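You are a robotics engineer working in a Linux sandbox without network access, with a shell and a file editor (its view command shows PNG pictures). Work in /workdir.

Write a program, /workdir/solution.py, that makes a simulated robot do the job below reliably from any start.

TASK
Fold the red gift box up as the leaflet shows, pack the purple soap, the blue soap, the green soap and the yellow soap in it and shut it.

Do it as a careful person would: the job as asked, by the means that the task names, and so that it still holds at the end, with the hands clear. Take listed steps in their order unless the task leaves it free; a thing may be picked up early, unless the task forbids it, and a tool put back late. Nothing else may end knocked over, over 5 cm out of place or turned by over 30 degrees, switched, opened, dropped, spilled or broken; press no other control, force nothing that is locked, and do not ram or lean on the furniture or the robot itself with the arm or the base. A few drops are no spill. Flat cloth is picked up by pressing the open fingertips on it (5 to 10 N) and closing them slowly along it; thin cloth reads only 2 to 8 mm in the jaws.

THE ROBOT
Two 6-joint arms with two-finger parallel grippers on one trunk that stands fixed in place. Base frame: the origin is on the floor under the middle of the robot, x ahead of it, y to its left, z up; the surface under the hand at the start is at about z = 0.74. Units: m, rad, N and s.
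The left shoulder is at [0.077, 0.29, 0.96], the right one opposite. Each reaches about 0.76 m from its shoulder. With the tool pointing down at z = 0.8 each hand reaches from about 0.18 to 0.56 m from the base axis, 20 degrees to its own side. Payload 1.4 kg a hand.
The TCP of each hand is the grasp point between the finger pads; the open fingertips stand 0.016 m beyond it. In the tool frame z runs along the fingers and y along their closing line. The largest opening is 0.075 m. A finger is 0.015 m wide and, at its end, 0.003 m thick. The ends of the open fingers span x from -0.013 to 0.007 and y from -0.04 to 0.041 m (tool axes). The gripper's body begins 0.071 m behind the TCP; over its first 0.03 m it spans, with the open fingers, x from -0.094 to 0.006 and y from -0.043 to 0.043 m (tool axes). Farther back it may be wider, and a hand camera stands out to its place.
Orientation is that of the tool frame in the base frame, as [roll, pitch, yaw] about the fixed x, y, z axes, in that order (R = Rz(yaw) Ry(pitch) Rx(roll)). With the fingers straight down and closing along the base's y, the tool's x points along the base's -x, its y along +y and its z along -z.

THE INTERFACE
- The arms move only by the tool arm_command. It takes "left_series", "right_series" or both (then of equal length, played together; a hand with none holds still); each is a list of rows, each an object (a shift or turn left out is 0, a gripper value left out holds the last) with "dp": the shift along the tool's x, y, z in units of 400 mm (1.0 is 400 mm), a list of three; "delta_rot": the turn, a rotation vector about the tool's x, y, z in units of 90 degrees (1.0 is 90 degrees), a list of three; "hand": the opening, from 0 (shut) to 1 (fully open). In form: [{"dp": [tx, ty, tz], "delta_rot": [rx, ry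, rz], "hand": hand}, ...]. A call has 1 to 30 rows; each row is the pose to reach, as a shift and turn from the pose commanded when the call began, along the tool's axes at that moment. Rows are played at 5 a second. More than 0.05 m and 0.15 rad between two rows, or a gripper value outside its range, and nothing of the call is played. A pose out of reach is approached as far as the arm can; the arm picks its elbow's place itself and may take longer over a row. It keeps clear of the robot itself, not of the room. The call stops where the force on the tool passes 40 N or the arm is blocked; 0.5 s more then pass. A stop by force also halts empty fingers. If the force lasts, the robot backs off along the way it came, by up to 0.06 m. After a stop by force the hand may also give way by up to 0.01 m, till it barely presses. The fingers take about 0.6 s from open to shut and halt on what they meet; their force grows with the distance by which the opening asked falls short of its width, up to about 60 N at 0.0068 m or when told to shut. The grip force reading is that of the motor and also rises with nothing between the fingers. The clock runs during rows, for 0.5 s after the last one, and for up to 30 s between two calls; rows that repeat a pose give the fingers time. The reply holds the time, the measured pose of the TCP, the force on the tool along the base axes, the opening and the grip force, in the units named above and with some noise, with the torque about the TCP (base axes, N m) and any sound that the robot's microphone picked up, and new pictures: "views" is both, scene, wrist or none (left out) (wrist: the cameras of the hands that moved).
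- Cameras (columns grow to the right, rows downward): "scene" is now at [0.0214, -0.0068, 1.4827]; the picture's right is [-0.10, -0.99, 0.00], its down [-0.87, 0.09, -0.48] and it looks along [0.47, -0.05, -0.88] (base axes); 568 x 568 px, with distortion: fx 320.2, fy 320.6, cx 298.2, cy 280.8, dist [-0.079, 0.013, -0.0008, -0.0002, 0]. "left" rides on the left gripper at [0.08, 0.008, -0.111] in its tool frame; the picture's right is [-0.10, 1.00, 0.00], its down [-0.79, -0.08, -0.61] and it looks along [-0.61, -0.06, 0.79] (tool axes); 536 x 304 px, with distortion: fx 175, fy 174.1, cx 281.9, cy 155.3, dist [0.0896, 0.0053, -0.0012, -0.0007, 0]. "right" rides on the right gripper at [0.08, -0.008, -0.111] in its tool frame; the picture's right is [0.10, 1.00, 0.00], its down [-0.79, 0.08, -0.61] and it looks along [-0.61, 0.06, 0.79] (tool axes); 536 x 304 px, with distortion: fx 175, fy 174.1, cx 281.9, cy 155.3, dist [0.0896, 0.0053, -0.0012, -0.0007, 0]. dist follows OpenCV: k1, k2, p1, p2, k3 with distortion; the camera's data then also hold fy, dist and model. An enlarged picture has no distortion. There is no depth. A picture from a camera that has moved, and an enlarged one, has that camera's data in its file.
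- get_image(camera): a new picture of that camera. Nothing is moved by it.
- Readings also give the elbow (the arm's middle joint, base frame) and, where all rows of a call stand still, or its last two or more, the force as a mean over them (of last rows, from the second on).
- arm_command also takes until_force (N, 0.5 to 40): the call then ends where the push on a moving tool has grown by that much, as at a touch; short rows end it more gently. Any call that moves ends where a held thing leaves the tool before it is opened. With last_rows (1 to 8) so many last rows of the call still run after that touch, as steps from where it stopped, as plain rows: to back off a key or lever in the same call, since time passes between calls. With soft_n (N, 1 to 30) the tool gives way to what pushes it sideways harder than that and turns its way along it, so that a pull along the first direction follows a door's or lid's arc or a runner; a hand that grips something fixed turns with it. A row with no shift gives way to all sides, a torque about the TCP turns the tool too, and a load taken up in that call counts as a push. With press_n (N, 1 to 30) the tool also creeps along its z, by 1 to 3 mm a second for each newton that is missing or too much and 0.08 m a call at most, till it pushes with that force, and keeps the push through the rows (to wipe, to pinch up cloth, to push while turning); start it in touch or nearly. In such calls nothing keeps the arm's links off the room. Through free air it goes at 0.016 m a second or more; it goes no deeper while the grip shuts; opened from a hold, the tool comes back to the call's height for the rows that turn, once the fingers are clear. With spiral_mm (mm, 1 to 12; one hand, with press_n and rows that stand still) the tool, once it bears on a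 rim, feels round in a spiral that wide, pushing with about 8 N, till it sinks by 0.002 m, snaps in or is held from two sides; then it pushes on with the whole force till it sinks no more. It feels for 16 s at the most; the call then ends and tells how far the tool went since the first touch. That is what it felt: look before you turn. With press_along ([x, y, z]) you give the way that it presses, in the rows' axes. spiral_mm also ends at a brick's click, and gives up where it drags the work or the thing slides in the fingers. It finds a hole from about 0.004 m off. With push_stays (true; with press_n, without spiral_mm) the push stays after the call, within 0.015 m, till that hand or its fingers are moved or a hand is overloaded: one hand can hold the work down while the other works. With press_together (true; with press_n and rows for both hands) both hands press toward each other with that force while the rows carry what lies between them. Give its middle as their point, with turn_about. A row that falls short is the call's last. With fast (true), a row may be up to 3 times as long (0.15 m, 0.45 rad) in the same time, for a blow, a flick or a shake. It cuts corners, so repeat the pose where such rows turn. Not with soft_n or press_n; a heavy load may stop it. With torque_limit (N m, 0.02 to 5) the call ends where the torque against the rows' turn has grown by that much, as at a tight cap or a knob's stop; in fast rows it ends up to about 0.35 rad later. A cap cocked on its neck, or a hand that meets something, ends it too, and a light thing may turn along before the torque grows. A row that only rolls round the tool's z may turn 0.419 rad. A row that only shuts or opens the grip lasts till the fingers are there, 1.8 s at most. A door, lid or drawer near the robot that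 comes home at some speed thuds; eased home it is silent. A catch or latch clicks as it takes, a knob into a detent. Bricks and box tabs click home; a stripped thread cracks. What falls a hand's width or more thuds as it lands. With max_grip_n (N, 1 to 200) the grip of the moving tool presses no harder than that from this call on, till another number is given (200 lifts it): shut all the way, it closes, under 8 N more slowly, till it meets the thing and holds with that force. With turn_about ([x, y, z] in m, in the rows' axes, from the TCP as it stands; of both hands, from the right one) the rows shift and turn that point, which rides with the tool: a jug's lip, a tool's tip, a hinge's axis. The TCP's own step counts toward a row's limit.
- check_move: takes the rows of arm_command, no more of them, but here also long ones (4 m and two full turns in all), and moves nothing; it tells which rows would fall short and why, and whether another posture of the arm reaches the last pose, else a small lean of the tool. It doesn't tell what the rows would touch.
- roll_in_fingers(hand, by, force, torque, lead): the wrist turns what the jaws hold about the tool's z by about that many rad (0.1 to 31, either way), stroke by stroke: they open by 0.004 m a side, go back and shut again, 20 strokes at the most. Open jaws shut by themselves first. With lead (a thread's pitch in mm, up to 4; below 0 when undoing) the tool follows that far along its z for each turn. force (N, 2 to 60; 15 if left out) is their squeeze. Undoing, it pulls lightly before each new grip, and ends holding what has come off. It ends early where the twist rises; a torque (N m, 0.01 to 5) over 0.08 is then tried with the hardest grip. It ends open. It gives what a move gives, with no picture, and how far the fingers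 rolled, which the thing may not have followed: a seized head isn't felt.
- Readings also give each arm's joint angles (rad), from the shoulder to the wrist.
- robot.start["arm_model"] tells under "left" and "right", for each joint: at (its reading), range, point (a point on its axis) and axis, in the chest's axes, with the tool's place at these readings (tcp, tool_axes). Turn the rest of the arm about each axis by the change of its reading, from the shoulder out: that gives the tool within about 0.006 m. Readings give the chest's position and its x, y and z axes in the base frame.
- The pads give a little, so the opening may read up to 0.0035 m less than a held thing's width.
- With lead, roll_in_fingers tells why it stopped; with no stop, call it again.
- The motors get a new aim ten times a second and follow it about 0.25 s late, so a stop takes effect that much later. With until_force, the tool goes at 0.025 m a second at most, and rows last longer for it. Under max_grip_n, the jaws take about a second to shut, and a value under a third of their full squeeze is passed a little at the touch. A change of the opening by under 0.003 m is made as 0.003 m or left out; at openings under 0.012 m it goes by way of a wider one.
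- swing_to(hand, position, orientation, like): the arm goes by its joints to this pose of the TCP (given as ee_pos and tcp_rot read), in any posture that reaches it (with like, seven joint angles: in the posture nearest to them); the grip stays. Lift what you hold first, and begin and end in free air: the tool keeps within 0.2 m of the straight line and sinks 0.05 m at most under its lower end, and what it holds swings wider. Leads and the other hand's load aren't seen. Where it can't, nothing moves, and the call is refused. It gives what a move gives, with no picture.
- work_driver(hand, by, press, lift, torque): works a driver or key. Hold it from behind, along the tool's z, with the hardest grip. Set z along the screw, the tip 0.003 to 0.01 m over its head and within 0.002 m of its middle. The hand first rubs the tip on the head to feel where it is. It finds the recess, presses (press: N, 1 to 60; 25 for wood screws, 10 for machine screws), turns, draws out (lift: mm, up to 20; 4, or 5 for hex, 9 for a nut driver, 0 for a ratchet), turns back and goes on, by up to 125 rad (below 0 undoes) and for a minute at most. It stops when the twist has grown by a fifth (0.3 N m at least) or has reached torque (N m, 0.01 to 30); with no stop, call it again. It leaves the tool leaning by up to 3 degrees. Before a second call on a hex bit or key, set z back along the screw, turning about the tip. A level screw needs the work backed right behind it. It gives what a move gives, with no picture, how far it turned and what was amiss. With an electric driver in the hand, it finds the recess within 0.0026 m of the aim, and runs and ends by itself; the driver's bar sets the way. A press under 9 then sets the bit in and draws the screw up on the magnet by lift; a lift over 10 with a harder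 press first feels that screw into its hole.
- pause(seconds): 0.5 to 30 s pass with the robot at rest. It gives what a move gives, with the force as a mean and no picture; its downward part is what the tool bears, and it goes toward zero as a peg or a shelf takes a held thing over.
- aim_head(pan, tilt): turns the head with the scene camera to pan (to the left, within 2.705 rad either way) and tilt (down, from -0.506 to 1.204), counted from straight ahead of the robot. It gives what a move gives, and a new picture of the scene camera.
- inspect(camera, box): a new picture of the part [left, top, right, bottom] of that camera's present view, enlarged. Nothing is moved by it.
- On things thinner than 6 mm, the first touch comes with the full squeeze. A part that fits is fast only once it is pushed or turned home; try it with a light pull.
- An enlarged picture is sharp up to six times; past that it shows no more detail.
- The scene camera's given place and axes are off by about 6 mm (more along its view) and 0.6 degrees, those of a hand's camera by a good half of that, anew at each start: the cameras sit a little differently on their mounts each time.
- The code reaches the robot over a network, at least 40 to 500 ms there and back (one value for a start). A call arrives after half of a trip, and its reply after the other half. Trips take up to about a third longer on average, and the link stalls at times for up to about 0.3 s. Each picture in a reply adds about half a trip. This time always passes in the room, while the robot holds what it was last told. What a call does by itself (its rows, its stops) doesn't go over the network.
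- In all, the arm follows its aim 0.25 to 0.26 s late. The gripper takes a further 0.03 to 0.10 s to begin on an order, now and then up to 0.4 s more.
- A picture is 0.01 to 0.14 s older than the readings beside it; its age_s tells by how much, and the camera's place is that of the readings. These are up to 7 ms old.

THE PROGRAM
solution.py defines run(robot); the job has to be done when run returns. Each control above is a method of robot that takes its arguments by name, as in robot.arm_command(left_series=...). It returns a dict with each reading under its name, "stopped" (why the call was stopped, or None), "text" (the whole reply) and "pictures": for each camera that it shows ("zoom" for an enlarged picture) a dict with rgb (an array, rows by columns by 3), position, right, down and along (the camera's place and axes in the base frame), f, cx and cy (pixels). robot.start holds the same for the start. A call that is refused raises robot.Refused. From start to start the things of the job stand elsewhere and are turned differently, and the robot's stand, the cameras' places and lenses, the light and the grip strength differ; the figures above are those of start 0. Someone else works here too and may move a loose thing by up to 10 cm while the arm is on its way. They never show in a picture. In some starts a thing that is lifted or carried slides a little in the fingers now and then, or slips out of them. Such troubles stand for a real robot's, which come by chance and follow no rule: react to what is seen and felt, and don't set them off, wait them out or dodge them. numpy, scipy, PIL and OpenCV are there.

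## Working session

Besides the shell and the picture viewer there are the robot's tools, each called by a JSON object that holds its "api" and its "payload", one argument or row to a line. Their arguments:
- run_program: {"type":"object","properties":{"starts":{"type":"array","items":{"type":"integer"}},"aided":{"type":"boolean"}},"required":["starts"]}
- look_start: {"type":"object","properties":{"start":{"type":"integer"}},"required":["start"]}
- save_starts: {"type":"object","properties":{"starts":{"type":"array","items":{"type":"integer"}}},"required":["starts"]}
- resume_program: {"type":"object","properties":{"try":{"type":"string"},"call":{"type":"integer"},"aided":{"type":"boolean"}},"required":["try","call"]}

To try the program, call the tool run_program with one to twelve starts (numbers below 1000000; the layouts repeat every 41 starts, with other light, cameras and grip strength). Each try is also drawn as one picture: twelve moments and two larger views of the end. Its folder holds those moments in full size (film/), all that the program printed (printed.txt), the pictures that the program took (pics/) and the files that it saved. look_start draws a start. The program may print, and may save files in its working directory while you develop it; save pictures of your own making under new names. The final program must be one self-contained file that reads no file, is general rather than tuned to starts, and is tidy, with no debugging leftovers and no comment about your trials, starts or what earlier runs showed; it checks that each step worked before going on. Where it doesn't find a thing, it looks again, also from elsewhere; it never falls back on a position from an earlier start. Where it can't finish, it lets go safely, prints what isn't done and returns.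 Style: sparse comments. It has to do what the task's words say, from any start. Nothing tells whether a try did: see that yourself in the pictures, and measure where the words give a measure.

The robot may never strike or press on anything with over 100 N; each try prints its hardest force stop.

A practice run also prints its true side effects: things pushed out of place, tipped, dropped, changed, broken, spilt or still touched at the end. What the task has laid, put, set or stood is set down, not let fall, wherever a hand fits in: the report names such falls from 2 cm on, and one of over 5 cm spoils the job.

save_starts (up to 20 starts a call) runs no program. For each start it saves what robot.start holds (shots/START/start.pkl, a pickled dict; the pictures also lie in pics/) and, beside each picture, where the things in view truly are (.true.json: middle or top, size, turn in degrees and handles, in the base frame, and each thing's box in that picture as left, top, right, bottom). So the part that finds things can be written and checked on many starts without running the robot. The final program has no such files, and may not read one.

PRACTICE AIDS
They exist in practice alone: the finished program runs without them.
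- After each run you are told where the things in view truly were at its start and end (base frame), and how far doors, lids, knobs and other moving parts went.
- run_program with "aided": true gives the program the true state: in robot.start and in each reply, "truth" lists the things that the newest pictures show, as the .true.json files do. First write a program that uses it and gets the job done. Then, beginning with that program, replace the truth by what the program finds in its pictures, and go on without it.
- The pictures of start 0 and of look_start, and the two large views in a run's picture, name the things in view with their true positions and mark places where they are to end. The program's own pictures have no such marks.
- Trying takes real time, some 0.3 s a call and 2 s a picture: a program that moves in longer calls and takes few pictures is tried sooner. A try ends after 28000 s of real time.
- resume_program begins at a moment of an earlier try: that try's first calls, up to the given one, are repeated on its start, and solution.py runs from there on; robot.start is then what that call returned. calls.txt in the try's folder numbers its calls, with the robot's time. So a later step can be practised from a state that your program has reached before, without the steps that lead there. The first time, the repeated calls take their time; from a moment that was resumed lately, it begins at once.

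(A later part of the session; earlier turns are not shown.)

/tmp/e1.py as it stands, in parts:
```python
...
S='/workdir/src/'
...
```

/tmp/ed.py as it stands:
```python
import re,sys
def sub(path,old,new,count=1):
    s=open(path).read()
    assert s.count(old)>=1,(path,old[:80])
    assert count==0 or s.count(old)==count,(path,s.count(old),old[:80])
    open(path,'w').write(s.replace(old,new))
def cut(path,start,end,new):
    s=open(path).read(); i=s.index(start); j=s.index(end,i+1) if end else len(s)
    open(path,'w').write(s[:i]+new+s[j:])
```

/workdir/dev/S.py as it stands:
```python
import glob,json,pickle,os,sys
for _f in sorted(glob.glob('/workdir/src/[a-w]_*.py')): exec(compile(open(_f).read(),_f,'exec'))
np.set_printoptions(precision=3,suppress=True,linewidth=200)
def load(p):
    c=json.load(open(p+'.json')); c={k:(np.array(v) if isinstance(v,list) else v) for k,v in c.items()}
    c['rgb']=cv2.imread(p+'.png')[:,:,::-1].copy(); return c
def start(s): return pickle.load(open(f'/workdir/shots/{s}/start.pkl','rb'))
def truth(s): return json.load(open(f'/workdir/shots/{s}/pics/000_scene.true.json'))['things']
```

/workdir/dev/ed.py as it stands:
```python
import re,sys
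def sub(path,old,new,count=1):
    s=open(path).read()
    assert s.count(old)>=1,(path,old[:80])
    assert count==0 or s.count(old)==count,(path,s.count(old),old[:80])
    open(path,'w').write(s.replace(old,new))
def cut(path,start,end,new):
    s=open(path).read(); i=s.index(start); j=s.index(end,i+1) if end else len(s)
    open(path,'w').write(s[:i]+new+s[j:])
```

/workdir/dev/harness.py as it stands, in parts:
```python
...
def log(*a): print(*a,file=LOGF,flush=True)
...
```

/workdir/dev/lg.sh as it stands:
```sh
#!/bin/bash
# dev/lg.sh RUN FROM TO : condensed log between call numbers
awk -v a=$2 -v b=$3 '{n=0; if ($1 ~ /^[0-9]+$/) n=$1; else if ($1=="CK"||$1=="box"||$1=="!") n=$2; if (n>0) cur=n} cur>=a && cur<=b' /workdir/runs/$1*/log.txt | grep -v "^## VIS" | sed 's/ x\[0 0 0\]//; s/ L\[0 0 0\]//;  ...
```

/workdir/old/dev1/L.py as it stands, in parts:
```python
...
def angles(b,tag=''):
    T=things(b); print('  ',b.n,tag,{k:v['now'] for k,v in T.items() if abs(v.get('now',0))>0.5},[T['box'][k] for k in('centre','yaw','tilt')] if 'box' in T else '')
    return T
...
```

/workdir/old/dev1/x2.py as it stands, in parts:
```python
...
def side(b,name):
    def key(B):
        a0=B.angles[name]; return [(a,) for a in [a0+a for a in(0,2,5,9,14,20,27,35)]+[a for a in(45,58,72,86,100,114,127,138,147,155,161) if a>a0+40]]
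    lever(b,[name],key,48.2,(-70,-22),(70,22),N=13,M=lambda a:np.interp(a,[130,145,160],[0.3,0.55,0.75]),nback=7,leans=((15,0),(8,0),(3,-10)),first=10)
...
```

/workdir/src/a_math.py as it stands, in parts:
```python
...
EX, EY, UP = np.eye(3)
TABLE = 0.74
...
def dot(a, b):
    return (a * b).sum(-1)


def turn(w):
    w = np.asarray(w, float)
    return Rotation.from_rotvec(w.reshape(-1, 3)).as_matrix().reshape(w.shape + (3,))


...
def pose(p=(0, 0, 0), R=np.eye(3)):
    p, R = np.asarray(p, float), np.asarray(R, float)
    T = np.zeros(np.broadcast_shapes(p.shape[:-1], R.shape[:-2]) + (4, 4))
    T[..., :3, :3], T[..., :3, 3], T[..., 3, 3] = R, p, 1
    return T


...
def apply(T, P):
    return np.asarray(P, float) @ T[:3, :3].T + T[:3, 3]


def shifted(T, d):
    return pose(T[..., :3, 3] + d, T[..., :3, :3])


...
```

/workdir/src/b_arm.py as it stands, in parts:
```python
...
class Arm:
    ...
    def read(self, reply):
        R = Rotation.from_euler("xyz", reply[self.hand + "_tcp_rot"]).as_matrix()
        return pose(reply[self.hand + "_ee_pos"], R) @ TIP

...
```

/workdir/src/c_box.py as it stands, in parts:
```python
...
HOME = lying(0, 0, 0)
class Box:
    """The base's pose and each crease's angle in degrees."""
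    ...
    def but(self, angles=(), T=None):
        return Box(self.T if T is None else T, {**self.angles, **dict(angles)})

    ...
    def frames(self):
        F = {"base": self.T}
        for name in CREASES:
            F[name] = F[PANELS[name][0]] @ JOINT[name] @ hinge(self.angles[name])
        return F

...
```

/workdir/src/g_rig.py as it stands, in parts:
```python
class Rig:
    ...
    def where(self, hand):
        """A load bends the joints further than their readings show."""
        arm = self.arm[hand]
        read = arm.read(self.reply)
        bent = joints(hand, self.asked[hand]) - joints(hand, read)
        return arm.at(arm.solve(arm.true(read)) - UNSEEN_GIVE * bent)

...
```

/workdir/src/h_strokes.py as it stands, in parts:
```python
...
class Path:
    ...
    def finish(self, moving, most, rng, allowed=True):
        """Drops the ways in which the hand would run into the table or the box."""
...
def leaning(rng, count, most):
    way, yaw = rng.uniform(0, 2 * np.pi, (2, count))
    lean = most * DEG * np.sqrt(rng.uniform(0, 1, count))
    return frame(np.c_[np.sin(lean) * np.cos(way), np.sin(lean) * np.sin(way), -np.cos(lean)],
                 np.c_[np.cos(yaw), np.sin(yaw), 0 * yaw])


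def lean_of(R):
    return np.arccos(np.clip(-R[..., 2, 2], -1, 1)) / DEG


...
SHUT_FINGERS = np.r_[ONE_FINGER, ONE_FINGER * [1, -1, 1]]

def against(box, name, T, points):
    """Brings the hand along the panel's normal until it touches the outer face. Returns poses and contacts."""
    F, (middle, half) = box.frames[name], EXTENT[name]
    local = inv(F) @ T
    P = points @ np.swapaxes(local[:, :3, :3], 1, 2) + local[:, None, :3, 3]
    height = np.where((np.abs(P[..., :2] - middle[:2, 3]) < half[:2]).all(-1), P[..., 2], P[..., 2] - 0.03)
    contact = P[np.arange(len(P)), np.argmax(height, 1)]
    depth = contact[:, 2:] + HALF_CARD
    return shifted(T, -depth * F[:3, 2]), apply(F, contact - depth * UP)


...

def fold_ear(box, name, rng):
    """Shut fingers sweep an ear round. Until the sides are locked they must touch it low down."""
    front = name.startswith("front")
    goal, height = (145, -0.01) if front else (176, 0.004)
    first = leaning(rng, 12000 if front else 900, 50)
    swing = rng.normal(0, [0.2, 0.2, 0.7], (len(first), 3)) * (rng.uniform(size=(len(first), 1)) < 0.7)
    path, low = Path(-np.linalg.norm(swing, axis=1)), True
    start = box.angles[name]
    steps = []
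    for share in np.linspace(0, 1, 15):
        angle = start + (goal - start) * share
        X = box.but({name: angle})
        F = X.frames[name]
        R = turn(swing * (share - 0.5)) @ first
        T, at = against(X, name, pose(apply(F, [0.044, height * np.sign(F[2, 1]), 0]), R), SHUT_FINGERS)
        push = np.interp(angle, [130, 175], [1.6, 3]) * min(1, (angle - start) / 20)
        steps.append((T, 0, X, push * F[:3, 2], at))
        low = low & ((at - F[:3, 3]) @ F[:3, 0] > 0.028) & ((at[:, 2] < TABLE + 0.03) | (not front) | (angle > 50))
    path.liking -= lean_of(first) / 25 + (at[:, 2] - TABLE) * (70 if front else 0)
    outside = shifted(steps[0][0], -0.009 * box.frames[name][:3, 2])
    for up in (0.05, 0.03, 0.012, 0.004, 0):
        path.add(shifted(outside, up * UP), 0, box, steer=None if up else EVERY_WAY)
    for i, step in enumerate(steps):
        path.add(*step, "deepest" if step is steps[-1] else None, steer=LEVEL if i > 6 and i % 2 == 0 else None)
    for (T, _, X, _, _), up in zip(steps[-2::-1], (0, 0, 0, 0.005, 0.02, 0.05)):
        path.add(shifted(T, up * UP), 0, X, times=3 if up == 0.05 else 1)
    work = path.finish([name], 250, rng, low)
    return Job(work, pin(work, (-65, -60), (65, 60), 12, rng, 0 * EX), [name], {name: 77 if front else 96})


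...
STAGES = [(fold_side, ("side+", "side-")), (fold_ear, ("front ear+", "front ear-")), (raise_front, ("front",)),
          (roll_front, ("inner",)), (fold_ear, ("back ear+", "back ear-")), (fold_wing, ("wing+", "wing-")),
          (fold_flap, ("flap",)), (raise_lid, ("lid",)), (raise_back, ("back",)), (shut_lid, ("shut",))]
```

```bash
cd /workdir; python - <<'EOF'
import sys; sys.path.insert(0,'dev')
from ed import *
H='src/h_strokes.py'
sub(H,'def against(box, name, T, points):','def against(box, name, T, points, margin=0):')
sub(H,'< half[:2]).all(-1), P[..., 2], P[..., 2] - 0.03)','< half[:2] - margin).all(-1), P[..., 2], P[..., 2] - 0.03)')
cut(H,'    goal, height = (145, -0.01) if front else (176, 0.004)','    outside = shifted(steps[0][0]','''    goal, height = (145, -0.01) if front else (176, 0.001)
    first = leaning(rng, 12000 if front else 3000, 50)
    swing = rng.normal(0, [0.2, 0.2, 0.7], (len(first), 3)) * (rng.uniform(size=(len(first), 1)) < 0.7)
    radius = rng.uniform(0.034, 0.044, (len(first), 1))
    path, sure = Path(-np.linalg.norm(swing, axis=1)), True
    start, steps = box.angles[name], []
    for share in np.linspace(0, 1, 15):
        angle = start + (goal - start) * share
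        X = box.but({name: angle})
        F = X.frames[name]
        T = pose(apply(F, radius * EX + height * np.sign(F[2, 1]) * EY), turn(swing * (share - 0.5)) @ first)
        # Part of a finger has to be near the face well within the ear's outline, too.
        inner, well_within = against(X, name, T, SHUT_FINGERS, np.array([0.013, 0.007]))
        T, at = against(X, name, T, SHUT_FINGERS)
        arm = (at - F[:3, 3]) @ F[:3, 0]
        sure &= (np.abs(dot((inner - T)[:, :3, 3], F[:3, 2])) < 0.005) & ((well_within - F[:3, 3]) @ F[:3, 0] < 0.046)
        sure &= (arm > 0.026) & ((at[:, 2] < TABLE + 0.03) | (not front) | (angle > 50))
        moment = np.interp(angle, [130, 175], [0.07, 0.13]) * min(1, (angle - start) / 20)
        steps.append((T, 0, X, (moment / np.maximum(arm, 0.026))[:, None] * F[:3, 2], at))
    path.liking -= lean_of(first) / 25 + (at[:, 2] - TABLE) * (70 if front else 0)
''')
sub(H,'work = path.finish([name], 250, rng, low)','work = path.finish([name], 250, rng, sure)')
EOF
cat > dev/t58.py <<'EOF'
exec(open('/workdir/dev/S.py').read())
import time
fin=Path.finish
def f2(s,moving,most,rng,allowed=True):
    if moving: print('   allowed',np.sum(allowed),'of',len(s.liking),end=' ')
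    r=fin(s,moving,most,rng,allowed)
    if moving: print('kept',len(s.liking))
    return r
Path.finish=f2
B=Box(HOME)
for make,names in STAGES[:5]:
    for n in names:
        t=time.time(); j=make(B,n,np.random.default_rng(0)); B=B.but(j.after); print(n,'%.1fs'%(time.time()-t))
EOF
export OMP_NUM_THREADS=1; python dev/t58.py;  for s in 34 26 16 7; do echo == $s; grep -v "^## VIS" runs/082_start$s/log.txt | awk '/job wing/{p=1} /job flap/{p=0} p' | grep "job\|held\|deepest\|!" | sed 's/ x\[0 0 0\]//; s/^ *//; s/  */ /g; s/ | e\[.*//; s/(the readings.*//' | cut -c1-120 | head -20; done
```

```text
   allowed 1 of 162 kept 144
side+ 0.2s
   allowed 1 of 162 kept 144
side- 0.1s
   allowed 32 of 12000 kept 21
front ear+ 2.9s
   allowed 29 of 12000 kept 24
front ear- 2.8s
   allowed 1 of 162 kept 36
front 0.1s
   allowed 1 of 270 kept 192
inner 0.2s
   allowed 7 of 3000 kept 7
back ear+ 0.7s
   allowed 9 of 3000 kept 8
back ear- 0.7s
== 34
job wing+ left z [-0.04 0.34 -0.94] x [0. 0.9 0.3] p [ 98. 208.] | pin [-35. 212.] [ 0.41 -0.05 -0.91] from 0
460 49 held 28 true 0 d [ 0. -1.] w50 e[-41 1 21] L[-9 0 1] F[-1 1 -1] t-2
job wing+ left z [-0.04 0.34 -0.94] x [0. 0.9 0.3] p [ 98. 208.] | pin [-33. 212.] [ 0.39 -0.07 -0.92] from 0
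482 49 held 28 true 0 d [-0. -0.] w50 e[-46 3 18] L[-9 0 1] F[4 0 0] t-1
job wing+ left z [-0.04 0.17 -0.98] x [0. 1. 0.2] p [ 98. 208.] | pin [-34. 219.] [ 0.23 -0.48 -0.84] from 0
504 49 held 28 true 29 d [-0. -1.] w50 e[3 -7 -2] L[-9 0 1] F[2 0 -3] t-1
516 61 deepest 172 true 60 d [-1. -1.] w30 e[10 -5 -4] L[-1 0 -13] x[2 0 7] F[5 -1 6] t-1
job wing+ left z [-0.21 0.34 -0.92] x [0.1 0.9 0.3] p [ 80. 230.] | pin [-37. 249.] [ 0.33 -0.19 -0.93] from 60
533 18 deepest 172 true 172 d [ 0. -1.] w30 e[1 -1 -3] L[-1 0 -13] x[-1 2 4] F[7 -3 11] t-0
job wing- right z [ 0.05 0. -1. ] x [0. 1. 0.] p [-98. 230.] | pin [ 41. 231.] [-0.38 0.16 -0.91] from 0
554 49 held 28 true 19 d [-0. -1.] w51 e[-2 -4 -4] L[9 0 1] F[-11 0 -2] t-1
566 61 deepest 172 true 172 d [-1. -1.] w30 e[0 3 -1] L[1 0 -13] x[0 -2 3] F[-4 -1 10] t-1
== 26
job wing+ left z [-0.04 0.34 -0.94] x [-0. -0.9 -0.3] p [ 98. 208.] | pin [-45. 233.] [ 0.2 -0.47 -0.86] from 0
515 49 held 28 true 22 d [-4. 0.] w51 e[2 -9 -5] L[-9 0 1] F[7 3 -1] t-1
527 61 deepest 172 true 172 d [-8. 1.] w30 e[-2 6 -1] L[-1 0 -13] x[3 -2 4] F[-3 4 10] t-1
job wing- right z [ 0.04 -0.34 -0.94] x [-0. -0.9 0.3] p [-98. 230.] | pin [ 13. 206.] [-0.25 0.28 -0.93] from 0
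552 49 held 28 true 23 d [0. 1.] w50 e[1 1 -4] L[9 0 1] F[-9 2 -2] t-2
564 61 deepest 172 true 172 d [0. 1.] w30 e[-4 2 -2] L[1 0 -13] x[-1 2 4] F[-4 -2 9] t-2
== 16
job wing+ left z [-0.04 0.5 -0.87] x [0. 0.9 0.5] p [ 98. 230.] | pin [-36. 255.] [ 0.2 0.05 -0.98] from 0
806 49 held 28 true 0 d [-1. -2.] w50 e[-28 -4 8] L[-9 0 1] F[-2 0 -2] t-1
job wing+ left z [-0.04 0.5 -0.87] x [0. 0.9 0.5] p [ 98. 230.] | pin [ 5. 223.] [ 0.57 -0.25 -0.79] from 0
828 49 held 28 true 18 d [-0. -2.] w51 e[4 -5 -6] L[-9 0 1] F[11 -2 -3] t-3
841 61 deepest 172 true 172 d [ 1. -1.] w31 e[9 1 -3] L[-1 0 -13] x[-3 -2 3] F[10 2 13] t-3
job wing- right z [ 0.05 0. -1. ] x [0. 1. 0.] p [-98. 230.] | pin [ 31. 234.] [-0.48 -0.2 -0.85] from 0
862 49 held 28 true 25 d [ 1. -3.] w51 e[0 -4 -2] L[9 0 1] F[-8 -1 -1] t-3
875 61 deepest 172 true 172 d [ 1. -3.] w30 e[1 3 -1] L[1 0 -13] x[-1 1 3] F[0 -1 16] t-3
== 7
job wing+ left z [-0.04 0.5 -0.87] x [0. 0.9 0.5] p [ 98. 230.] | pin [-19. 215.] [ 0.22 -0.43 -0.88] from 0
412 49 held 28 true 0 d [-3. -3.] w50 e[-34 -8 11] L[-9 0 1] F[-1 0 -1] t2
job wing+ left z [-0.04 0.34 -0.94] x [0. 0.9 0.3] p [ 98. 230.] | pin [-33. 212.] [ 0.39 -0.07 -0.92] from 0
434 49 held 28 true 0 d [-2. -2.] w50 e[-43 -7 18] L[-9 0 1] F[-3 -2 -2] t3
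job wing+ left z [-0.04 0.17 -0.98] x [0. 1. 0.2] p [ 98. 230.] | pin [-32. 237.] [ 0.47 -0.21 -0.85] from 0
456 49 held 28 true 0 d [-3. -3.] w50 e[-52 -5 15] L[-9 0 1] F[-3 -1 0] t1
job wing+ left z [-0.04 0.5 -0.87] x [0. 0.9 0.5] p [ 98. 230.] | pin [-23. 252.] [ 0.32 0.07 -0.94] from 1
478 49 held 28 true 0 d [-5. -2.] w50 e[-36 -6 9] L[-9 0 1] F[-2 -2 -1] t2
job wing+ left z [-0.04 0.34 -0.94] x [0. 0.9 0.3] p [ 98. 230.] | pin [-34. 240.] [ 0.4 0.09 -0.91] from 1
500 49 held 28 true 0 d [-2. -3.] w50 e[-40 -5 11] L[-9 0 1] F[-1 1 -2] t1
job wing+ left z [-0.04 0.5 -0.87] x [0. 0.9 0.5] p [ 98. 252.] | pin [-40. 259.] [ 0.32 -0.3 -0.9 ] from 1
522 49 held 28 true 0 d [-3. -3.] w50 e[-31 -5 5] L[-9 0 1] F[0 1 -2] t-0
job wing+ left z [-0.04 0.34 -0.94] x [0. 0.9 0.3] p [ 98. 252.] | pin [-31. 257.] [ 0.47 -0.17 -0.87] from 0
544 49 held 28 true 20 d [-2. -3.] w51 e[5 -3 -2] L[-9 0 1] F[5 -3 -3] t1
559 61 deepest 172 true 172 d [-4. -3.] w30 e[3 -2 0] L[-1 0 -13] x[0 -1 2] F[2 4 12] t1
job wing- right z [ 0.05 0. -1. ] x [0. 1. 0.] p [-98. 208.] | pin [ 41. 211.] [-0.3 0.26 -0.92] from 0
581 49 held 28 true 23 d [-3. -4.] w51 e[3 -1 -3] L[9 0 1] F[-9 -4 -3] t-2
593 61 deepest 172 true 172 d [-3. -4.] w30 e[0 2 0] L[1 0 -13] x[-2 0 5] F[1 3 11] t-2
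```

```bash
cd /workdir; dev/lg.sh 082_start7 401 413 130 | grep -v "^CK\|^box\|soap"; echo; dev/lg.sh 082_start7 533 545 130| grep -v "^CK\|^box\|soap"; echo;  dev/lg.sh 082_start7 570 582 130| grep -v "^CK\|^box\|soap"; grep "^cal" runs/082_start*/log.txt | cut -c6-200
```

```text
401 6 table 0 w58 e[-1 -4 -1] L[0 0 -4] F[2 0 5] t4 | e[-1 -1 -1] F[0 -1 9]
402 8 table 0 w58 e[0 -4 0] L[0 0 -13] F[-2 -2 14] t4 | e[-1 -1 -1] F[-2 -1 16]
403 13 press 0 w59 e[1 -5 -1] L[-8 0 -11] F[10 1 9] t4 | e[-1 0 -2] F[-3 0 19]
404 14 press 0 w58 e[1 -4 0] L[-8 0 -20] F[3 -3 22] t3 | e[-1 0 -2] F[-2 0 20]
405 24 press 0 w54 e[3 -4 0] L[-8 0 -20] F[8 -2 24] t3 | e[-1 0 -2] F[-2 -1 20]
406 28 press 12 w54 e[3 -4 -1] L[-8 0 -14] F[13 -3 16] t3 | e[-1 0 -2] F[-3 0 20]
408 31 27 true 0 d [-3. -3.] w46 e[-4 -3 -1] L[-8 0 -13] F[8 0 12] t3 | e[-1 0 -2] F[-2 1 20]
409 37 7 w50 e[-1 2 1] F[2 1 1] t3 | e[-1 -1 -1] F[-1 -1 20]
410 39 table 7 w50 e[2 -2 -1] L[0 0 -5] F[1 1 7] t2 | e[-1 -1 -1] F[-2 0 20]
412 49 held 28 true 0 d [-3. -3.] w50 e[-34 -8 11] L[-9 0 1] F[-1 0 -1] t2 | e[-1 -1 -1] F[-4 1 19]

533 6 table 0 w58 e[0 -3 -1] L[0 0 -4] F[2 -1 9] | e[-5 -5 -3] F[-1 0 7]
534 8 table 0 w58 e[1 -3 0] L[0 0 -13] F[0 -4 22] | e[-4 -4 -3] F[-3 -2 16]
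535 13 press 0 w59 e[2 -3 0] L[-8 0 -11] F[10 -2 14] | e[-4 -5 -3] F[-2 1 19]
536 14 press 0 w59 e[1 -2 0] L[-8 0 -20] F[4 -4 26] | e[-4 -5 -3] F[-2 0 19]
537 24 press 0 w56 e[3 -2 0] L[-8 0 -20] F[6 -3 26] | e[-4 -5 -3] F[-3 0 19]
538 28 press 12 w55 e[3 -3 0] L[-8 0 -14] F[10 -3 16] t2 | e[-4 -5 -3] F[-3 1 18]
540 31 27 true 2 d [-2. -3.] w46 e[-1 -2 0] L[-8 0 -13] F[9 -2 15] t2 | e[-4 -5 -3] F[-5 0 18]
541 37 7 w50 e[-1 0 1] F[3 1 2] t2 | e[-4 -4 -2] F[0 -1 18]
542 39 table 7 w50 e[2 -1 0] L[0 0 -5] F[0 -3 10] | e[-4 -4 -2] F[-1 -1 18]
544 49 held 28 true 20 d [-2. -3.] w51 e[5 -3 -2] L[-9 0 1] F[5 -3 -3] | e[-4 -5 -3] F[-4 0 19]
545 51 42 w46 e[6 -3 -3] L[-6 0 0] x[1 -2 4] F[9 1 -2] | e[-5 -5 -3] F[-2 -3 20]

570 6 table 0 w58 e[0 -2 -1] L[0 0 -4] F[-1 0 1] | e[0 -1 0] F[1 -1 10]
571 8 table 0 w58 e[0 -1 0] L[0 0 -13] F[-1 -2 16] | e[-1 -2 0] F[4 0 18] t2
572 13 press 0 w58 e[3 -2 0] L[8 0 -11] F[-7 1 14] | e[0 -1 0] F[3 0 20] t2
573 14 press 0 w58 e[4 0 -1] L[8 0 -20] F[-5 1 25] | e[0 -1 0] F[2 1 18] t2
574 24 press 0 w58 e[4 0 -1] L[8 0 -20] F[-6 -2 25] | e[0 -1 0] F[3 0 18] t2
575 28 press 12 w57 e[3 -2 0] L[8 0 -14] F[-8 -3 18] | e[0 -1 0] F[3 -1 20] t2
577 31 27 true 27 d [-3. -4.] w55 e[3 -2 0] L[8 0 -13] F[-7 -2 17] | e[0 -1 0] F[3 0 19] t2
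578 37 7 w50 e[2 -1 2] F[0 0 1] | e[1 0 0] F[3 0 21] t2
579 39 table 7 w50 e[0 -1 0] L[0 0 -5] F[0 -2 9] t-2 | e[1 0 0] F[2 0 21] t2
581 49 held 28 true 23 d [-3. -4.] w51 e[3 -1 -3] L[9 0 1] F[-9 -4 -3] t-2 | e[0 -2 0] F[4 0 19] t2
582 51 42 w45 e[0 -1 -2] L[6 0 0] x[0 0 2] F[-8 -4 -2] t-2 | e[2 -1 -1] F[1 0 19] t2
082_start16/log.txt:cal left 6 [ 1.2  0.4 -0.6  0.5  3.3 -0.3] [ 2.4 -2.  -0.1] [6.1 4.4 1.6] res 1.5 1.7 1.0 1.2 1.3 5.3 mf 0.8 15.6 0.7 2.3 0.5 13.4 0.9 1.1 2.7 1.2
082_start16/log.txt:cal right 10 [ 0.2 -0.1  0.6 -2.6  1.1  1.5] [ 4.8 -1.6 -9.8] [-4.9  6.5  4.6] res 3.3 1.8 2.1 5.6 1.7 2.7 2.8 2.0 1.1 1.9 mf 2.0 1.2 1.6 1.7 1.0 0.4 1.5 0.4 0.5 1.0
082_start21/log.txt:cal left 7 [-0.7  0.4 -0.9 -3.2  1.7  0.8] [ 3.5 -0.2 -4.6] [-30.6   7.9   2.5] res 2.0 5.1 3.7 6.6 1.6 2.2 1.7 mf 0.7 0.5 5.6 1.0 6.4 0.8 0.5 1.8 0.4 26.0
082_start21/log.txt:cal right 9 [ 0.3 -0.2  0.1 -1.6 -0.6  0.4] [ 1.2  0.4 -0.7] [-11.4   5.4   2.3] res 5.0 5.9 3.3 1.0 3.3 2.2 1.7 0.9 0.5 mf 0.3 1.1 0.7 0.7 1.0 1.0 0.9 1.6 0.5 3.2
082_start25/log.txt:cal left 9 [ 0.7 -0.   0.  -0.4  2.4 -2.3] [-0.5  2.6  1.5] [ 0.4 -6.9  0.8] res 2.8 1.7 3.2 2.4 1.3 3.0 4.3 1.5 0.6 mf 0.4 0.4 0.7 0.4 1.0 4.1 0.7 1.8 1.2 0.4
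082_start25/log.txt:cal right 10 [-0.6  0.2 -0.6 -1.1  1.4 -0.9] [-0.1  1.7  3.7] [-9.8  1.2 -0.6] res 4.5 2.0 1.2 1.7 6.4 1.8 1.9 1.3 1.6 3.0 mf 0.6 0.8 0.7 0.3 1.5 0.5 0.3 0.6 1.1 0.3
082_start26/log.txt:cal left 10 [ 1.   0.3 -0.1  1.8  3.  -1.4] [-1.3 -4.2  0.5] [ 5.6 -4.3  0.8] res 1.6 1.9 2.1 1.1 2.8 2.3 1.5 1.5 3.5 1.9 mf 0.2 0.3 0.5 0.5 0.6 0.4 0.3 0.4 0.4 0.8
082_start26/log.txt:cal right 8 [-0.8  0.4 -0.1 -2.7 -0.2  0.4] [ 1.2 -2.5 -1.7] [-18.8  -3.6  -0.2] res 6.4 4.5 4.6 6.8 5.8 2.0 3.7 4.3 mf 0.7 0.8 0.7 0.6 0.9 3.1 0.9 1.1 6.2 0.8
082_start34/log.txt:cal left 10 [-0.4  1.  -0.5  3.8  0.3  0.1] [-4.  -2.2  3.9] [-0.8  4.1 -0.6] res 5.1 1.7 1.4 2.4 4.2 5.4 3.0 0.6 2.9 2.3 mf 0.3 0.4 0.4 0.8 0.4 0.7 0.5 0.6 0.9 0.5
082_start34/log.txt:cal right 10 [-0.6 -0.6  1.1 -0.5 -1.2 -1.8] [ 4.3 -2.1 -0.2] [-11.3   4.1   0.1] res 3.5 3.1 3.6 1.4 2.2 1.3 2.9 1.6 0.8 3.5 mf 0.5 0.3 0.4 1.0 0.4 0.6 1.1 0.9 0.3 0.4
082_start7/log.txt:cal left 5 [ 1.  -0.2  0.1  1.9  0.5 -1.4] [ 0.7  0.9 -3.1] [ 0.8 11.6 -1.1] res 1.6 3.4 1.2 1.0 0.3 mf 0.5 2.3 1.4 1.6 0.5 5.1 1.4 2.7 6.7 2.6
082_start7/log.txt:cal right 7 [ 0.5  0.2  0.9  1.1  1.3 -0.9] [-2.9 -0.7 -6.5] [ 0.  11.4  0.6] res 1.5 1.6 1.1 4.4 4.1 3.3 1.5 mf 0.7 1.7 0.5 2.9 2.9 1.4 1.4 5.8 0.5 0.9
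```

```bash
cd /workdir; cat > dev/prise.py <<'EOF'
import re,sys,glob
for f in sorted(sum([glob.glob('/workdir/runs/%s*/log.txt'%a) for a in sys.argv[1:]],[])):
    L=open(f).read().split('\n'); out=[]
    for i,l in enumerate(L):
        m=re.match(r'  job (side.|wing.|flap|front) (\w+) z \[(.*?)\].*from ([0-9-]+)',l)
        if not m or abs(int(m[4]))>6: continue
        z=[float(v) for v in m[3].split()]; t=z[0] if m[1] in('flap','front') else z[1]; w=[]; res='?'
        for k in L[i+1:i+16]:
            if 'job' in k: break
            if ' ! ' in k: res='STOP'; break
            if ' press ' in k: w.append(re.search(r' w(\d+)',k)[1])
            mm=re.search(r'true ([0-9,?-]+).* w(\d+)',k)
            if mm: res=mm[1]; w.append(mm[2]); break
        out.append('%s%s t%.0f w%s =%s'%(m[1],m[2][0].upper(),abs(t)*60,'/'.join(w[1:]),res))
    print(f.split('/')[-2],' | '.join(out))
EOF
python dev/prise.py 082 077 076
```

```text
076_start1 frontL t20 w =0,-0,-0
077_start1 wing+L t20 w58/54/54/47 =0 | wing+L t10 w58/52/50/48 =24 | wing-R t0 w58/58/57/56 =28 | flapR t10 w58/58/57/55 =27
082_start16 side+L t0 w =STOP | side+L t0 w66/58/57/56 =25 | side-R t0 w65/61/61/56 =26 | frontL t20 w68/62/62/59/51 =-0,18,33 | wing+L t30 w59/58/57/45 =0 | wing+L t30 w59/57/56/45 =4 | wing-R t0 w57/56/56/53 =27 | flapR t10 w57/57/56/55 =26
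082_start21 side+L t30 w67/67/66/64 =28 | side-R t0 w67/67/66/65 =28 | frontL t30 w68/67/66/64/54 =-0,17,36
082_start25 side+L t0 w66/65/64/62 =28 | side-R t0 w66/63/63/60 =27
082_start26 side+L t38 w66/66/66/64 =28 | side-R t10 w67/61/60/59 =25 | frontL t30 w68/64/63/61/48 =-0,18,29 | wing+L t20 w58/54/54/52 =25 | wing-R t20 w59/53/53/51 =25 | flapR t0 w58/57/57/55 =29
082_start34 side-R t10 w67/65/65/62 =26 | side+L t20 w67/67/66/62 =35 | frontL t30 w68/66/65/62/52 =-0,16,34 | wing+L t20 w58/58/57/46 =0 | wing+L t20 w59/58/58/46 =0 | wing+L t10 w59/58/57/55 =27 | wing-R t0 w58/58/57/45 =5 | flapR t10 w57/57/57/54 =28
082_start7 side+L t30 w66/65/64/53 =3 | side-R t0 w66/66/66/64 =27 | frontL t20 w68/61/60/57 =STOP | wing+L t30 w58/54/54/46 =0 | wing+L t20 w58/57/56/47 =0 | wing+L t10 w59/52/51/45 =0 | wing+L t30 w58/57/56/45 =0 | wing+L t20 w58/55/54/47 =0 | wing+L t30 w59/58/58/47 =0 | wing+L t20 w59/56/55/46 =2 | wing-R t0 w58/58/57/55 =27 | flapR t10 w57/54/52/51 =25
```

```bash
cd /workdir; for s in 16 7 34 21 26; do grep -B3 "passed its limit" runs/082_start$s/log.txt | sed 's/ x\[0 0 0\]//; s/^ *//; s/  */ /g; s/(the readings are from after the stop)//; s/; the commanded.*//; s/the force on the tool passed its limit//' | cut -c1-140 | head -22; echo ==; done
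```

```text
139 4 0 w66 e[2 -2 0] L[0 0 0] F[4 1 1] t-2 | e[-1 -2 2] F[-2 0 12] t1
140 6 table 0 w66 e[2 1 3] L[0 0 -4] F[1 0 10] t-1 | e[-1 -2 2] F[-2 -2 11] t2
141 8 table 0 w66 e[2 0 0] L[0 0 -13] F[-2 -1 17] t-1 | e[-1 -1 2] F[0 -1 18] t2
! 142 stopped in row 4 (right hand):  at 40 N 
--
440 10 90,72,38 true 79,40,81,88,101 d [-0. -1.] w54 e[-2 7 -3] L[0 -4 -10] F[-3 5 10] t-4 | e[-1 0 2] F[-3 -1 23] t-1
442 12 90,88,38 true 79,38,84,88,101 d [-0. -1.] w48 e[-2 9 2] L[0 -8 -11] F[-1 9 18] t-4 | e[-1 1 2] F[-2 -3 22] t-0
444 14 90,84,40 true 80,35,88,89,101 d [-0. -1.] w44 e[-2 -5 13] L[0 -3 -4] F[4 -2 25] t-4 | e[-2 -1 2] F[-2 -1 20] t-0
! 445 stopped in row 2 (left hand):  at 40 N 
--
599 10 90,72,38 true 78,39,83,88,100 d [ 0. -1.] w55 e[-3 7 -3] L[0 -4 -10] F[-3 6 12] t-1 | e[-3 3 2] F[1 0 23] t1
601 12 90,88,38 true 78,37,86,88,100 d [ 0. -1.] w47 e[-3 9 1] L[0 -8 -11] F[4 9 18] t-1 | e[-2 5 1] F[0 -1 21] t1
603 14 90,84,40 true 80,34,90,89,100 d [ 0. -1.] w44 e[-4 -2 11] L[0 -3 -4] F[8 -2 20] t-1 | e[-3 2 2] F[0 -1 20] t1
! 604 stopped in row 2 (left hand):  at 40 N 
==
144 37 7 w50 e[0 0 2] L[0 0 0] F[1 1 1] t1 | e[0 3 -1] F[0 0 20] t0
145 39 table 7 w50 e[2 -2 -1] L[0 0 -5] F[2 -5 12] t-1 | e[0 3 -1] F[-1 0 20] t0
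147 49 held 28 true 22 d [-2. -2.] w51 e[4 -1 -2] L[-8 0 1] F[10 -2 -3] t-1 | e[1 3 -2] F[-4 1 18] t0
! 148 stopped in row 2 (right hand):  at 40 N 
--
633 2 0,60 w72 e[1 -2 1] L[0 0 0] F[0 2 2] t2 | e[1 -1 -1] F[-1 -1 1] t-2
634 4 0,60 w72 e[0 -1 2] L[0 0 0] F[0 1 1] t2 | e[1 -2 1] F[0 0 12] t-1
635 6 table 0,60 w72 e[-1 5 1] L[0 0 -4] F[-2 7 18] t-0 | e[1 -2 0] F[0 0 11] t-1
! 636 stopped in row 2 (right hand):  at 40 N 
--
648 2 0,59 w72 e[2 2 0] L[0 0 0] F[0 2 4] t-2 | e[0 -1 2] F[0 0 1] t-3
649 4 0,59 w72 e[2 2 0] L[0 0 0] F[1 2 2] t-2 | e[1 -1 2] F[-1 0 11] t-3
650 6 table 0,59 w71 e[1 5 0] L[0 0 -4] F[-2 11 25] t-3 | e[1 -1 2] F[-2 0 10] t-3
! 651 stopped in row 2 (right hand):  at 47 N 
--
661 2 0,60 w75 e[-2 1 1] L[0 0 0] F[0 2 2] t-1 | e[-1 1 0] F[0 0 2] t-1
662 4 0,60 w75 e[-2 1 2] L[0 0 0] F[0 2 1] t-1 | e[1 0 0] F[0 0 9] t-1
663 6 table 0,60 w74 e[-1 7 0] L[0 0 -4] F[-6 14 32] t-2 | e[0 0 0] F[1 0 10] t-1
! 664 stopped in row 2 (right hand):  at 45 N 
--
674 2 1,59 w75 e[1 0 -1] L[0 0 0] F[0 1 2] t-0 | e[2 -1 2] F[0 -1 1] t-2
675 4 1,59 w75 e[1 0 0] L[0 0 0] F[0 2 1] t-0 | e[3 -1 0] F[2 3 8] t-2
==
604 2 0,58 w72 e[-3 0 -1] L[0 0 0] F[1 1 1] t-2 | e[0 0 0] F[-1 1 0] t-1
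605 4 0,58 w72 e[-1 -1 -2] L[0 0 0] F[1 1 1] t-2 | e[3 -2 -3] F[3 1 6] t-1
606 6 table 0,58 w72 e[-1 3 1] L[0 0 -4] F[0 7 15] t0 | e[3 -2 -3] F[3 0 6] t-1
! 607 stopped in row 2 (right hand):  at 40 N 
==
702 2 w0 e[2 3 2] L[0 0 0] F[9 5 16] t-10
703 2 w0 e[2 2 2] L[0 0 0] F[9 3 18] t-11
704 4 press w0 e[3 5 2] L[0 0 -9] F[10 2 33] t-13
! 705 stopped in row 2 (right hand):  at 42 N  (hand on the other arm)
--
! 838 heard: click, click
838 4 press w0 e[-3 1 4] L[0 0 -9] F[5 3 27] t-13
839 6 w0 e[-3 3 2] L[0 0 -18] F[4 -1 33] t-10
! 840 stopped in row 2 (right hand):  at 42 N 
==
==
```

```bash
cd /workdir; grep CK runs/082_start26/log.txt | tail -22 | cut -d' ' -f2-4 | tr '\n' ';'; n=$(grep -n "job back right\|job back left" runs/082_start26/log.txt | sed -n 2p | cut -d: -f1); sed -n "$n,$((n+27))p" runs/082_start26/log.txt | sed 's/ x\[0 0 0\]//; s/ L\[0 0 0\]//; s/^ *//; s/  */ /g;s/ t-\?[0-9]\b//g' | cut -c1-200
```

```text
454 before back;472 before back;494 tow_box t=1227;499 before wing+;534 before wing-;572 before flap;605 before lid;637 before back;670 carry t=1553;680 carry t=1575;690 carry t=1604;699 carry t=1628;709 before back;757 before back;802 before back;850 before back;895 before back;943 before back;988 before back;1036 before back;1084 before back;1132 end t=2339;job back right z [ 0. -0.74 -0.67] x [1. 0. 0.] p [ 0. 74.] | pin [ 0. -94.] [ 0. 0.58 -0.82] from 31,44,71
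715 2 31,44,71 true 33,42,?,90,93,92,92,102 d [-0. 1.] w0 e[-4 4 2] F[-3 1 -1] | e[-1 2 0] F[4 0 2]
718 2 31,44,71 true 33,42,?,90,93,92,92,102 d [-0. 1.] w0 e[-1 1 0] F[-2 1 0] | e[-1 2 0] F[1 0 1]
721 4 43,45,71 true 51,42,?,90,93,92,92,102 d [-0. 1.] w0 e[1 -2 3] L[0 -2 0] F[-4 1 -1] | e[-1 0 -2] F[-1 -3 -1]
724 6 66,46,71 true 71,47,?,90,93,92,92,102 d [-0. 1.] w0 e[2 -2 -1] L[0 -3 -1] F[-1 2 -1] | e[-1 0 -2] F[1 -2 1]
726 8 85,48,71 true 89,49,69,90,93,92,92,102 d [-0. 1.] w0 e[2 -1 -2] L[0 -4 -2] F[0 1 -2] | e[-1 0 -1] F[-2 -2 0]
728 10 90,50,71 true 91,65,69,90,93,92,93,102 d [-0. 1.] w10 e[2 -2 1] L[0 -3 -2] F[1 4 3] | e[-1 0 -1] F[-2 -2 -1]
730 12 90,54,71 true 91,76,69,90,93,92,100,102 d [-0. 1.] w34 e[2 -4 9] L[0 -3 -1] F[-3 5 8] | e[-1 1 -1] F[-2 -3 -1]
732 14 90,58,71 true 91,76,69,90,93,92,109,109 d [-0. -1.] w56 e[1 -6 21] L[0 -3 -1] F[1 10 15] | e[-1 -1 -1] F[-2 -4 -1]
734 16 ajar 90,66,71 true 91,77,76,90,93,92,112,113 d [-0. -1.] w71 e[1 -10 30] L[0 -2 -2] F[0 14 24] | e[-2 -3 -3] F[1 -3 0]
736 18 90,67,71 true 91,82,59,90,93,92,112,112 d [ 1. -5.] w71 e[1 -13 29] L[0 -1 -3] F[-1 7 21] | e[-1 0 -3] F[-1 0 -2]
738 20 90,67,71 true 91,82,58,90,93,92,112,112 d [ 1. -6.] w71 e[1 -14 30] L[0 -1 -3] F[-2 5 20] | e[-1 0 -1] F[0 0 -1]
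740 22 90,67,71 true 91,82,61,91,93,92,112,112 d [ 1. -6.] w71 e[1 -14 29] L[0 -1 -3] F[-1 5 21] | e[-2 -11 -2] F[3 -8 6]
742 24 90,67,71 true 91,82,61,91,93,92,112,112 d [ 1. -6.] w71 e[1 -14 29] L[0 -1 -3] F[1 6 21] | e[-4 -23 -4] F[2 -12 7]
744 26 90,78,71 true 91,82,61,91,93,92,112,112 d [ 1. -6.] w71 e[1 -14 29] L[0 -2 -4] F[0 6 26] | e[-4 -23 -4] F[1 -12 8]
746 28 90,88,71 true 91,82,61,91,93,92,112,112 d [ 1. -6.] w71 e[4 -14 24] L[0 -2 -5] F[0 5 29] | e[-4 -23 -4] F[1 -11 8]
748 30 90,90,71 true 91,83,55,90,93,92,112,112 d [ 1. -6.] w71 e[3 -14 24] L[0 -1 -5] F[-1 4 28] | e[-2 -2 -3] F[-2 0 -1]
750 32 90,90,71 true 91,83,54,90,93,92,110,111 d [ 1. -6.] w71 e[4 -15 23] L[0 -1 -8] F[-1 2 32] | e[-2 -1 -2] F[0 0 -1]
752 34 90,90,71 true 91,83,54,90,93,92,110,111 d [ 1. -6.] w71 e[2 -15 28] F[-1 2 26] | e[-2 -1 -2] F[0 0 -1]
754 36 90,90,71 true 78,60,55,90,93,92,89,90 d [ 1. -6.] w72 e[4 -2 -1] F[0 -1 -2] | e[-2 0 -2] F[-2 0 -1]
box 757 203,87,-1 moved [ 2. -7.] 0.3 err [-1. 1.] -0.1 [0.06] front 91/90 rim 85/79 inner 93/100 back 50/51 lid 49/48 flap 64/56 side+ 91/90 fe+ 90 be+ 90/89 wing+ 93/93 side- 90/91 fe- 87 be- 101 wi
CK 757 before back t=1760 clock=1483
job back right z [ 0. -0.74 -0.67] x [1. 0. 0.] p [ 0. 74.] | pin [ 0. -94.] [-0.01 0.56 -0.83] from 50,49,64
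763 2 50,49,64 true 51,48,?,90,93,92,89,90 d [-1. 1.] w0 e[-1 2 1] F[3 1 2] | e[0 -1 -2] F[3 0 1]
766 4 58,49,64 true 63,48,?,90,93,92,89,90 d [-1. 1.] w0 e[0 -1 0] L[0 -2 0] F[-3 1 -1] | e[-1 0 -2] F[0 -1 1]
769 6 74,48,64 true 78,48,?,90,93,92,89,90 d [-1. 2.] w0 e[0 -1 0] L[0 -3 -1] F[-1 2 -1] | e[0 0 -1] F[-2 -1 -1]
771 8 87,48,64 true 90,49,56,90,93,92,90,90 d [-1. 2.] w0 e[0 0 -3] L[0 -4 -2] F[-2 1 -2] | e[0 1 -1] F[0 -1 0]
773 10 90,50,64 true 91,60,56,90,93,92,90,91 d [-1. 2.] w10 e[0 2 -1] L[0 -3 -2] F[1 5 3] | e[0 1 -1] F[0 -3 -1]
```

```bash
cd /workdir
export OMP_NUM_THREADS=1; cat > dev/t59.py <<'EOF'
exec(open('/workdir/dev/S.py').read())
rng=np.random.default_rng(0)
for name,start,goal,height in(('back ear+',-32,176,0.001),('back ear+',-32,176,0.006),('front ear+',-32,145,-0.01)):
    box=Box(HOME).but({'side+':86}); front=name[0]=='f'
    first=leaning(rng,4000,50); swing=rng.normal(0,[0.2,0.2,0.7],(len(first),3))*(rng.uniform(size=(len(first),1))<0.7); radius=rng.uniform(0.034,0.044,(len(first),1))
    D=[];A=[];Z=[];W=[]
    for share in np.linspace(0,1,15):
        angle=start+(goal-start)*share; X=box.but({name:angle}); F=X.frames[name]
        T=pose(apply(F,radius*EX+height*np.sign(F[2,1])*EY),turn(swing*(share-0.5))@first)
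        inner,w=against(X,name,T,SHUT_FINGERS,np.array([0.013,0.007])); T,at=against(X,name,T,SHUT_FINGERS)
        D.append(np.abs(dot((inner-T)[:,:3,3],F[:3,2]))*1e3); A.append((at-F[:3,3])@F[:3,0]*1e3); Z.append((at[:,2]<TABLE+0.03)|(not front)|(angle>50)); W.append((w-F[:3,3])@F[:3,0]*1e3)
    D,A,Z,W=map(np.array,(D,A,Z,W))
    print(name,height,'D<5,8,12',[(D.max(0)<t).mean().round(3) for t in(5,8,12,16)],'arm>26,20',[(A.min(0)>t).mean().round(3) for t in(26,20,15)],'low',Z.all(0).mean(),'W',(W.max(0)<46).mean(),'all',[((D.max(0)<t)&(A.min(0)>a)&Z.all(0)&(W.max(0)<46)).mean() for t,a in((8,20),(12,20),(12,15))])
EOF
python dev/t59.py
```

```text
back ear+ 0.001 D<5,8,12 [np.float64(0.064), np.float64(0.098), np.float64(0.116), np.float64(0.132)] arm>26,20 [np.float64(0.143), np.float64(0.216), np.float64(0.28)] low 1.0 W 0.1385 all [np.float64(0.01), np.float64(0.011), np.float64(0.014)]
back ear+ 0.006 D<5,8,12 [np.float64(0.118), np.float64(0.162), np.float64(0.187), np.float64(0.197)] arm>26,20 [np.float64(0.169), np.float64(0.241), np.float64(0.314)] low 1.0 W 0.1385 all [np.float64(0.00875), np.float64(0.0095), np.float64(0.0105)]
front ear+ -0.01 D<5,8,12 [np.float64(0.044), np.float64(0.102), np.float64(0.161), np.float64(0.22)] arm>26,20 [np.float64(0.162), np.float64(0.233), np.float64(0.302)] low 0.09125 W 0.273 all [np.float64(0.00275), np.float64(0.00325), np.float64(0.00425)]
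```

```bash
cd /workdir; python - <<'EOF'
import sys; sys.path.insert(0,'dev')
from ed import *
H='src/h_strokes.py'
cut(H,'def fold_ear(box, name, rng):','    outside = shifted(steps[0][0]','''def fold_ear(box, name, rng):
    """Shut fingers sweep an ear round. Until the sides are locked they must touch it low down."""
    front = name.startswith("front")
    goal, height = (145, -0.01) if front else (176, 0.004)
    first = leaning(rng, 14000 if front else 4000, 50)
    swing = rng.normal(0, [0.2, 0.2, 0.7], (len(first), 3)) * (rng.uniform(size=(len(first), 1)) < 0.7)
    path, sure = Path(-np.linalg.norm(swing, axis=1)), True
    start, steps = box.angles[name], []
    fingers = SHUT_FINGERS[SHUT_FINGERS[:, 2] > -0.046]
    for share in np.linspace(0, 1, 15):
        angle = start + (goal - start) * share
        X = box.but({name: angle})
        F, R = X.frames[name], turn(swing * (share - 0.5)) @ first
        # The part of the fingers that leads, well under the ear's top, is set well within its end.
        P = fingers @ np.swapaxes(R, 1, 2)
        lead = np.where(P[..., 2] < 0.014 - height, P @ F[:3, 2], -1)
        weight = np.exp((lead - lead.max(1, keepdims=True)) / 0.003)
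        radius = 0.039 - (weight * (P @ F[:3, 0])).sum(1) / weight.sum(1)
        T = pose(apply(F, radius[:, None] * EX + height * np.sign(F[2, 1]) * EY), R)
        T, at = against(X, name, T, fingers)
        arm = (at - F[:3, 3]) @ F[:3, 0]
        sure &= ((at - T[:, :3, 3]) @ F[:3, 2] < lead.max(1) + 0.0045) & (arm > 0.024)
        sure &= (at[:, 2] < TABLE + 0.03) | (not front) | (angle > 50)
        push = np.interp(angle, [130, 175], [1.8, 3.4]) * min(1, (angle - start) / 20)
        steps.append((T, 0, X, push * F[:3, 2], at))
    path.liking -= lean_of(first) / 25 + (at[:, 2] - TABLE) * (70 if front else 0)
''')
sub(H,'def against(box, name, T, points, margin=0):','def against(box, name, T, points):')
sub(H,'< half[:2] - margin).all(-1)','< half[:2]).all(-1)')
EOF
export OMP_NUM_THREADS=1; python dev/t58.py
```

```text
   allowed 1 of 162 kept 144
side+ 0.2s
   allowed 1 of 162 kept 144
side- 0.1s
   allowed 354 of 14000 kept 71
front ear+ 1.9s
   allowed 393 of 14000 kept 59
front ear- 1.8s
   allowed 1 of 162 kept 36
front 0.1s
   allowed 1 of 270 kept 192
inner 0.2s
   allowed 238 of 4000 kept 145
back ear+ 0.5s
   allowed 253 of 4000 kept 150
back ear- 0.6s
```

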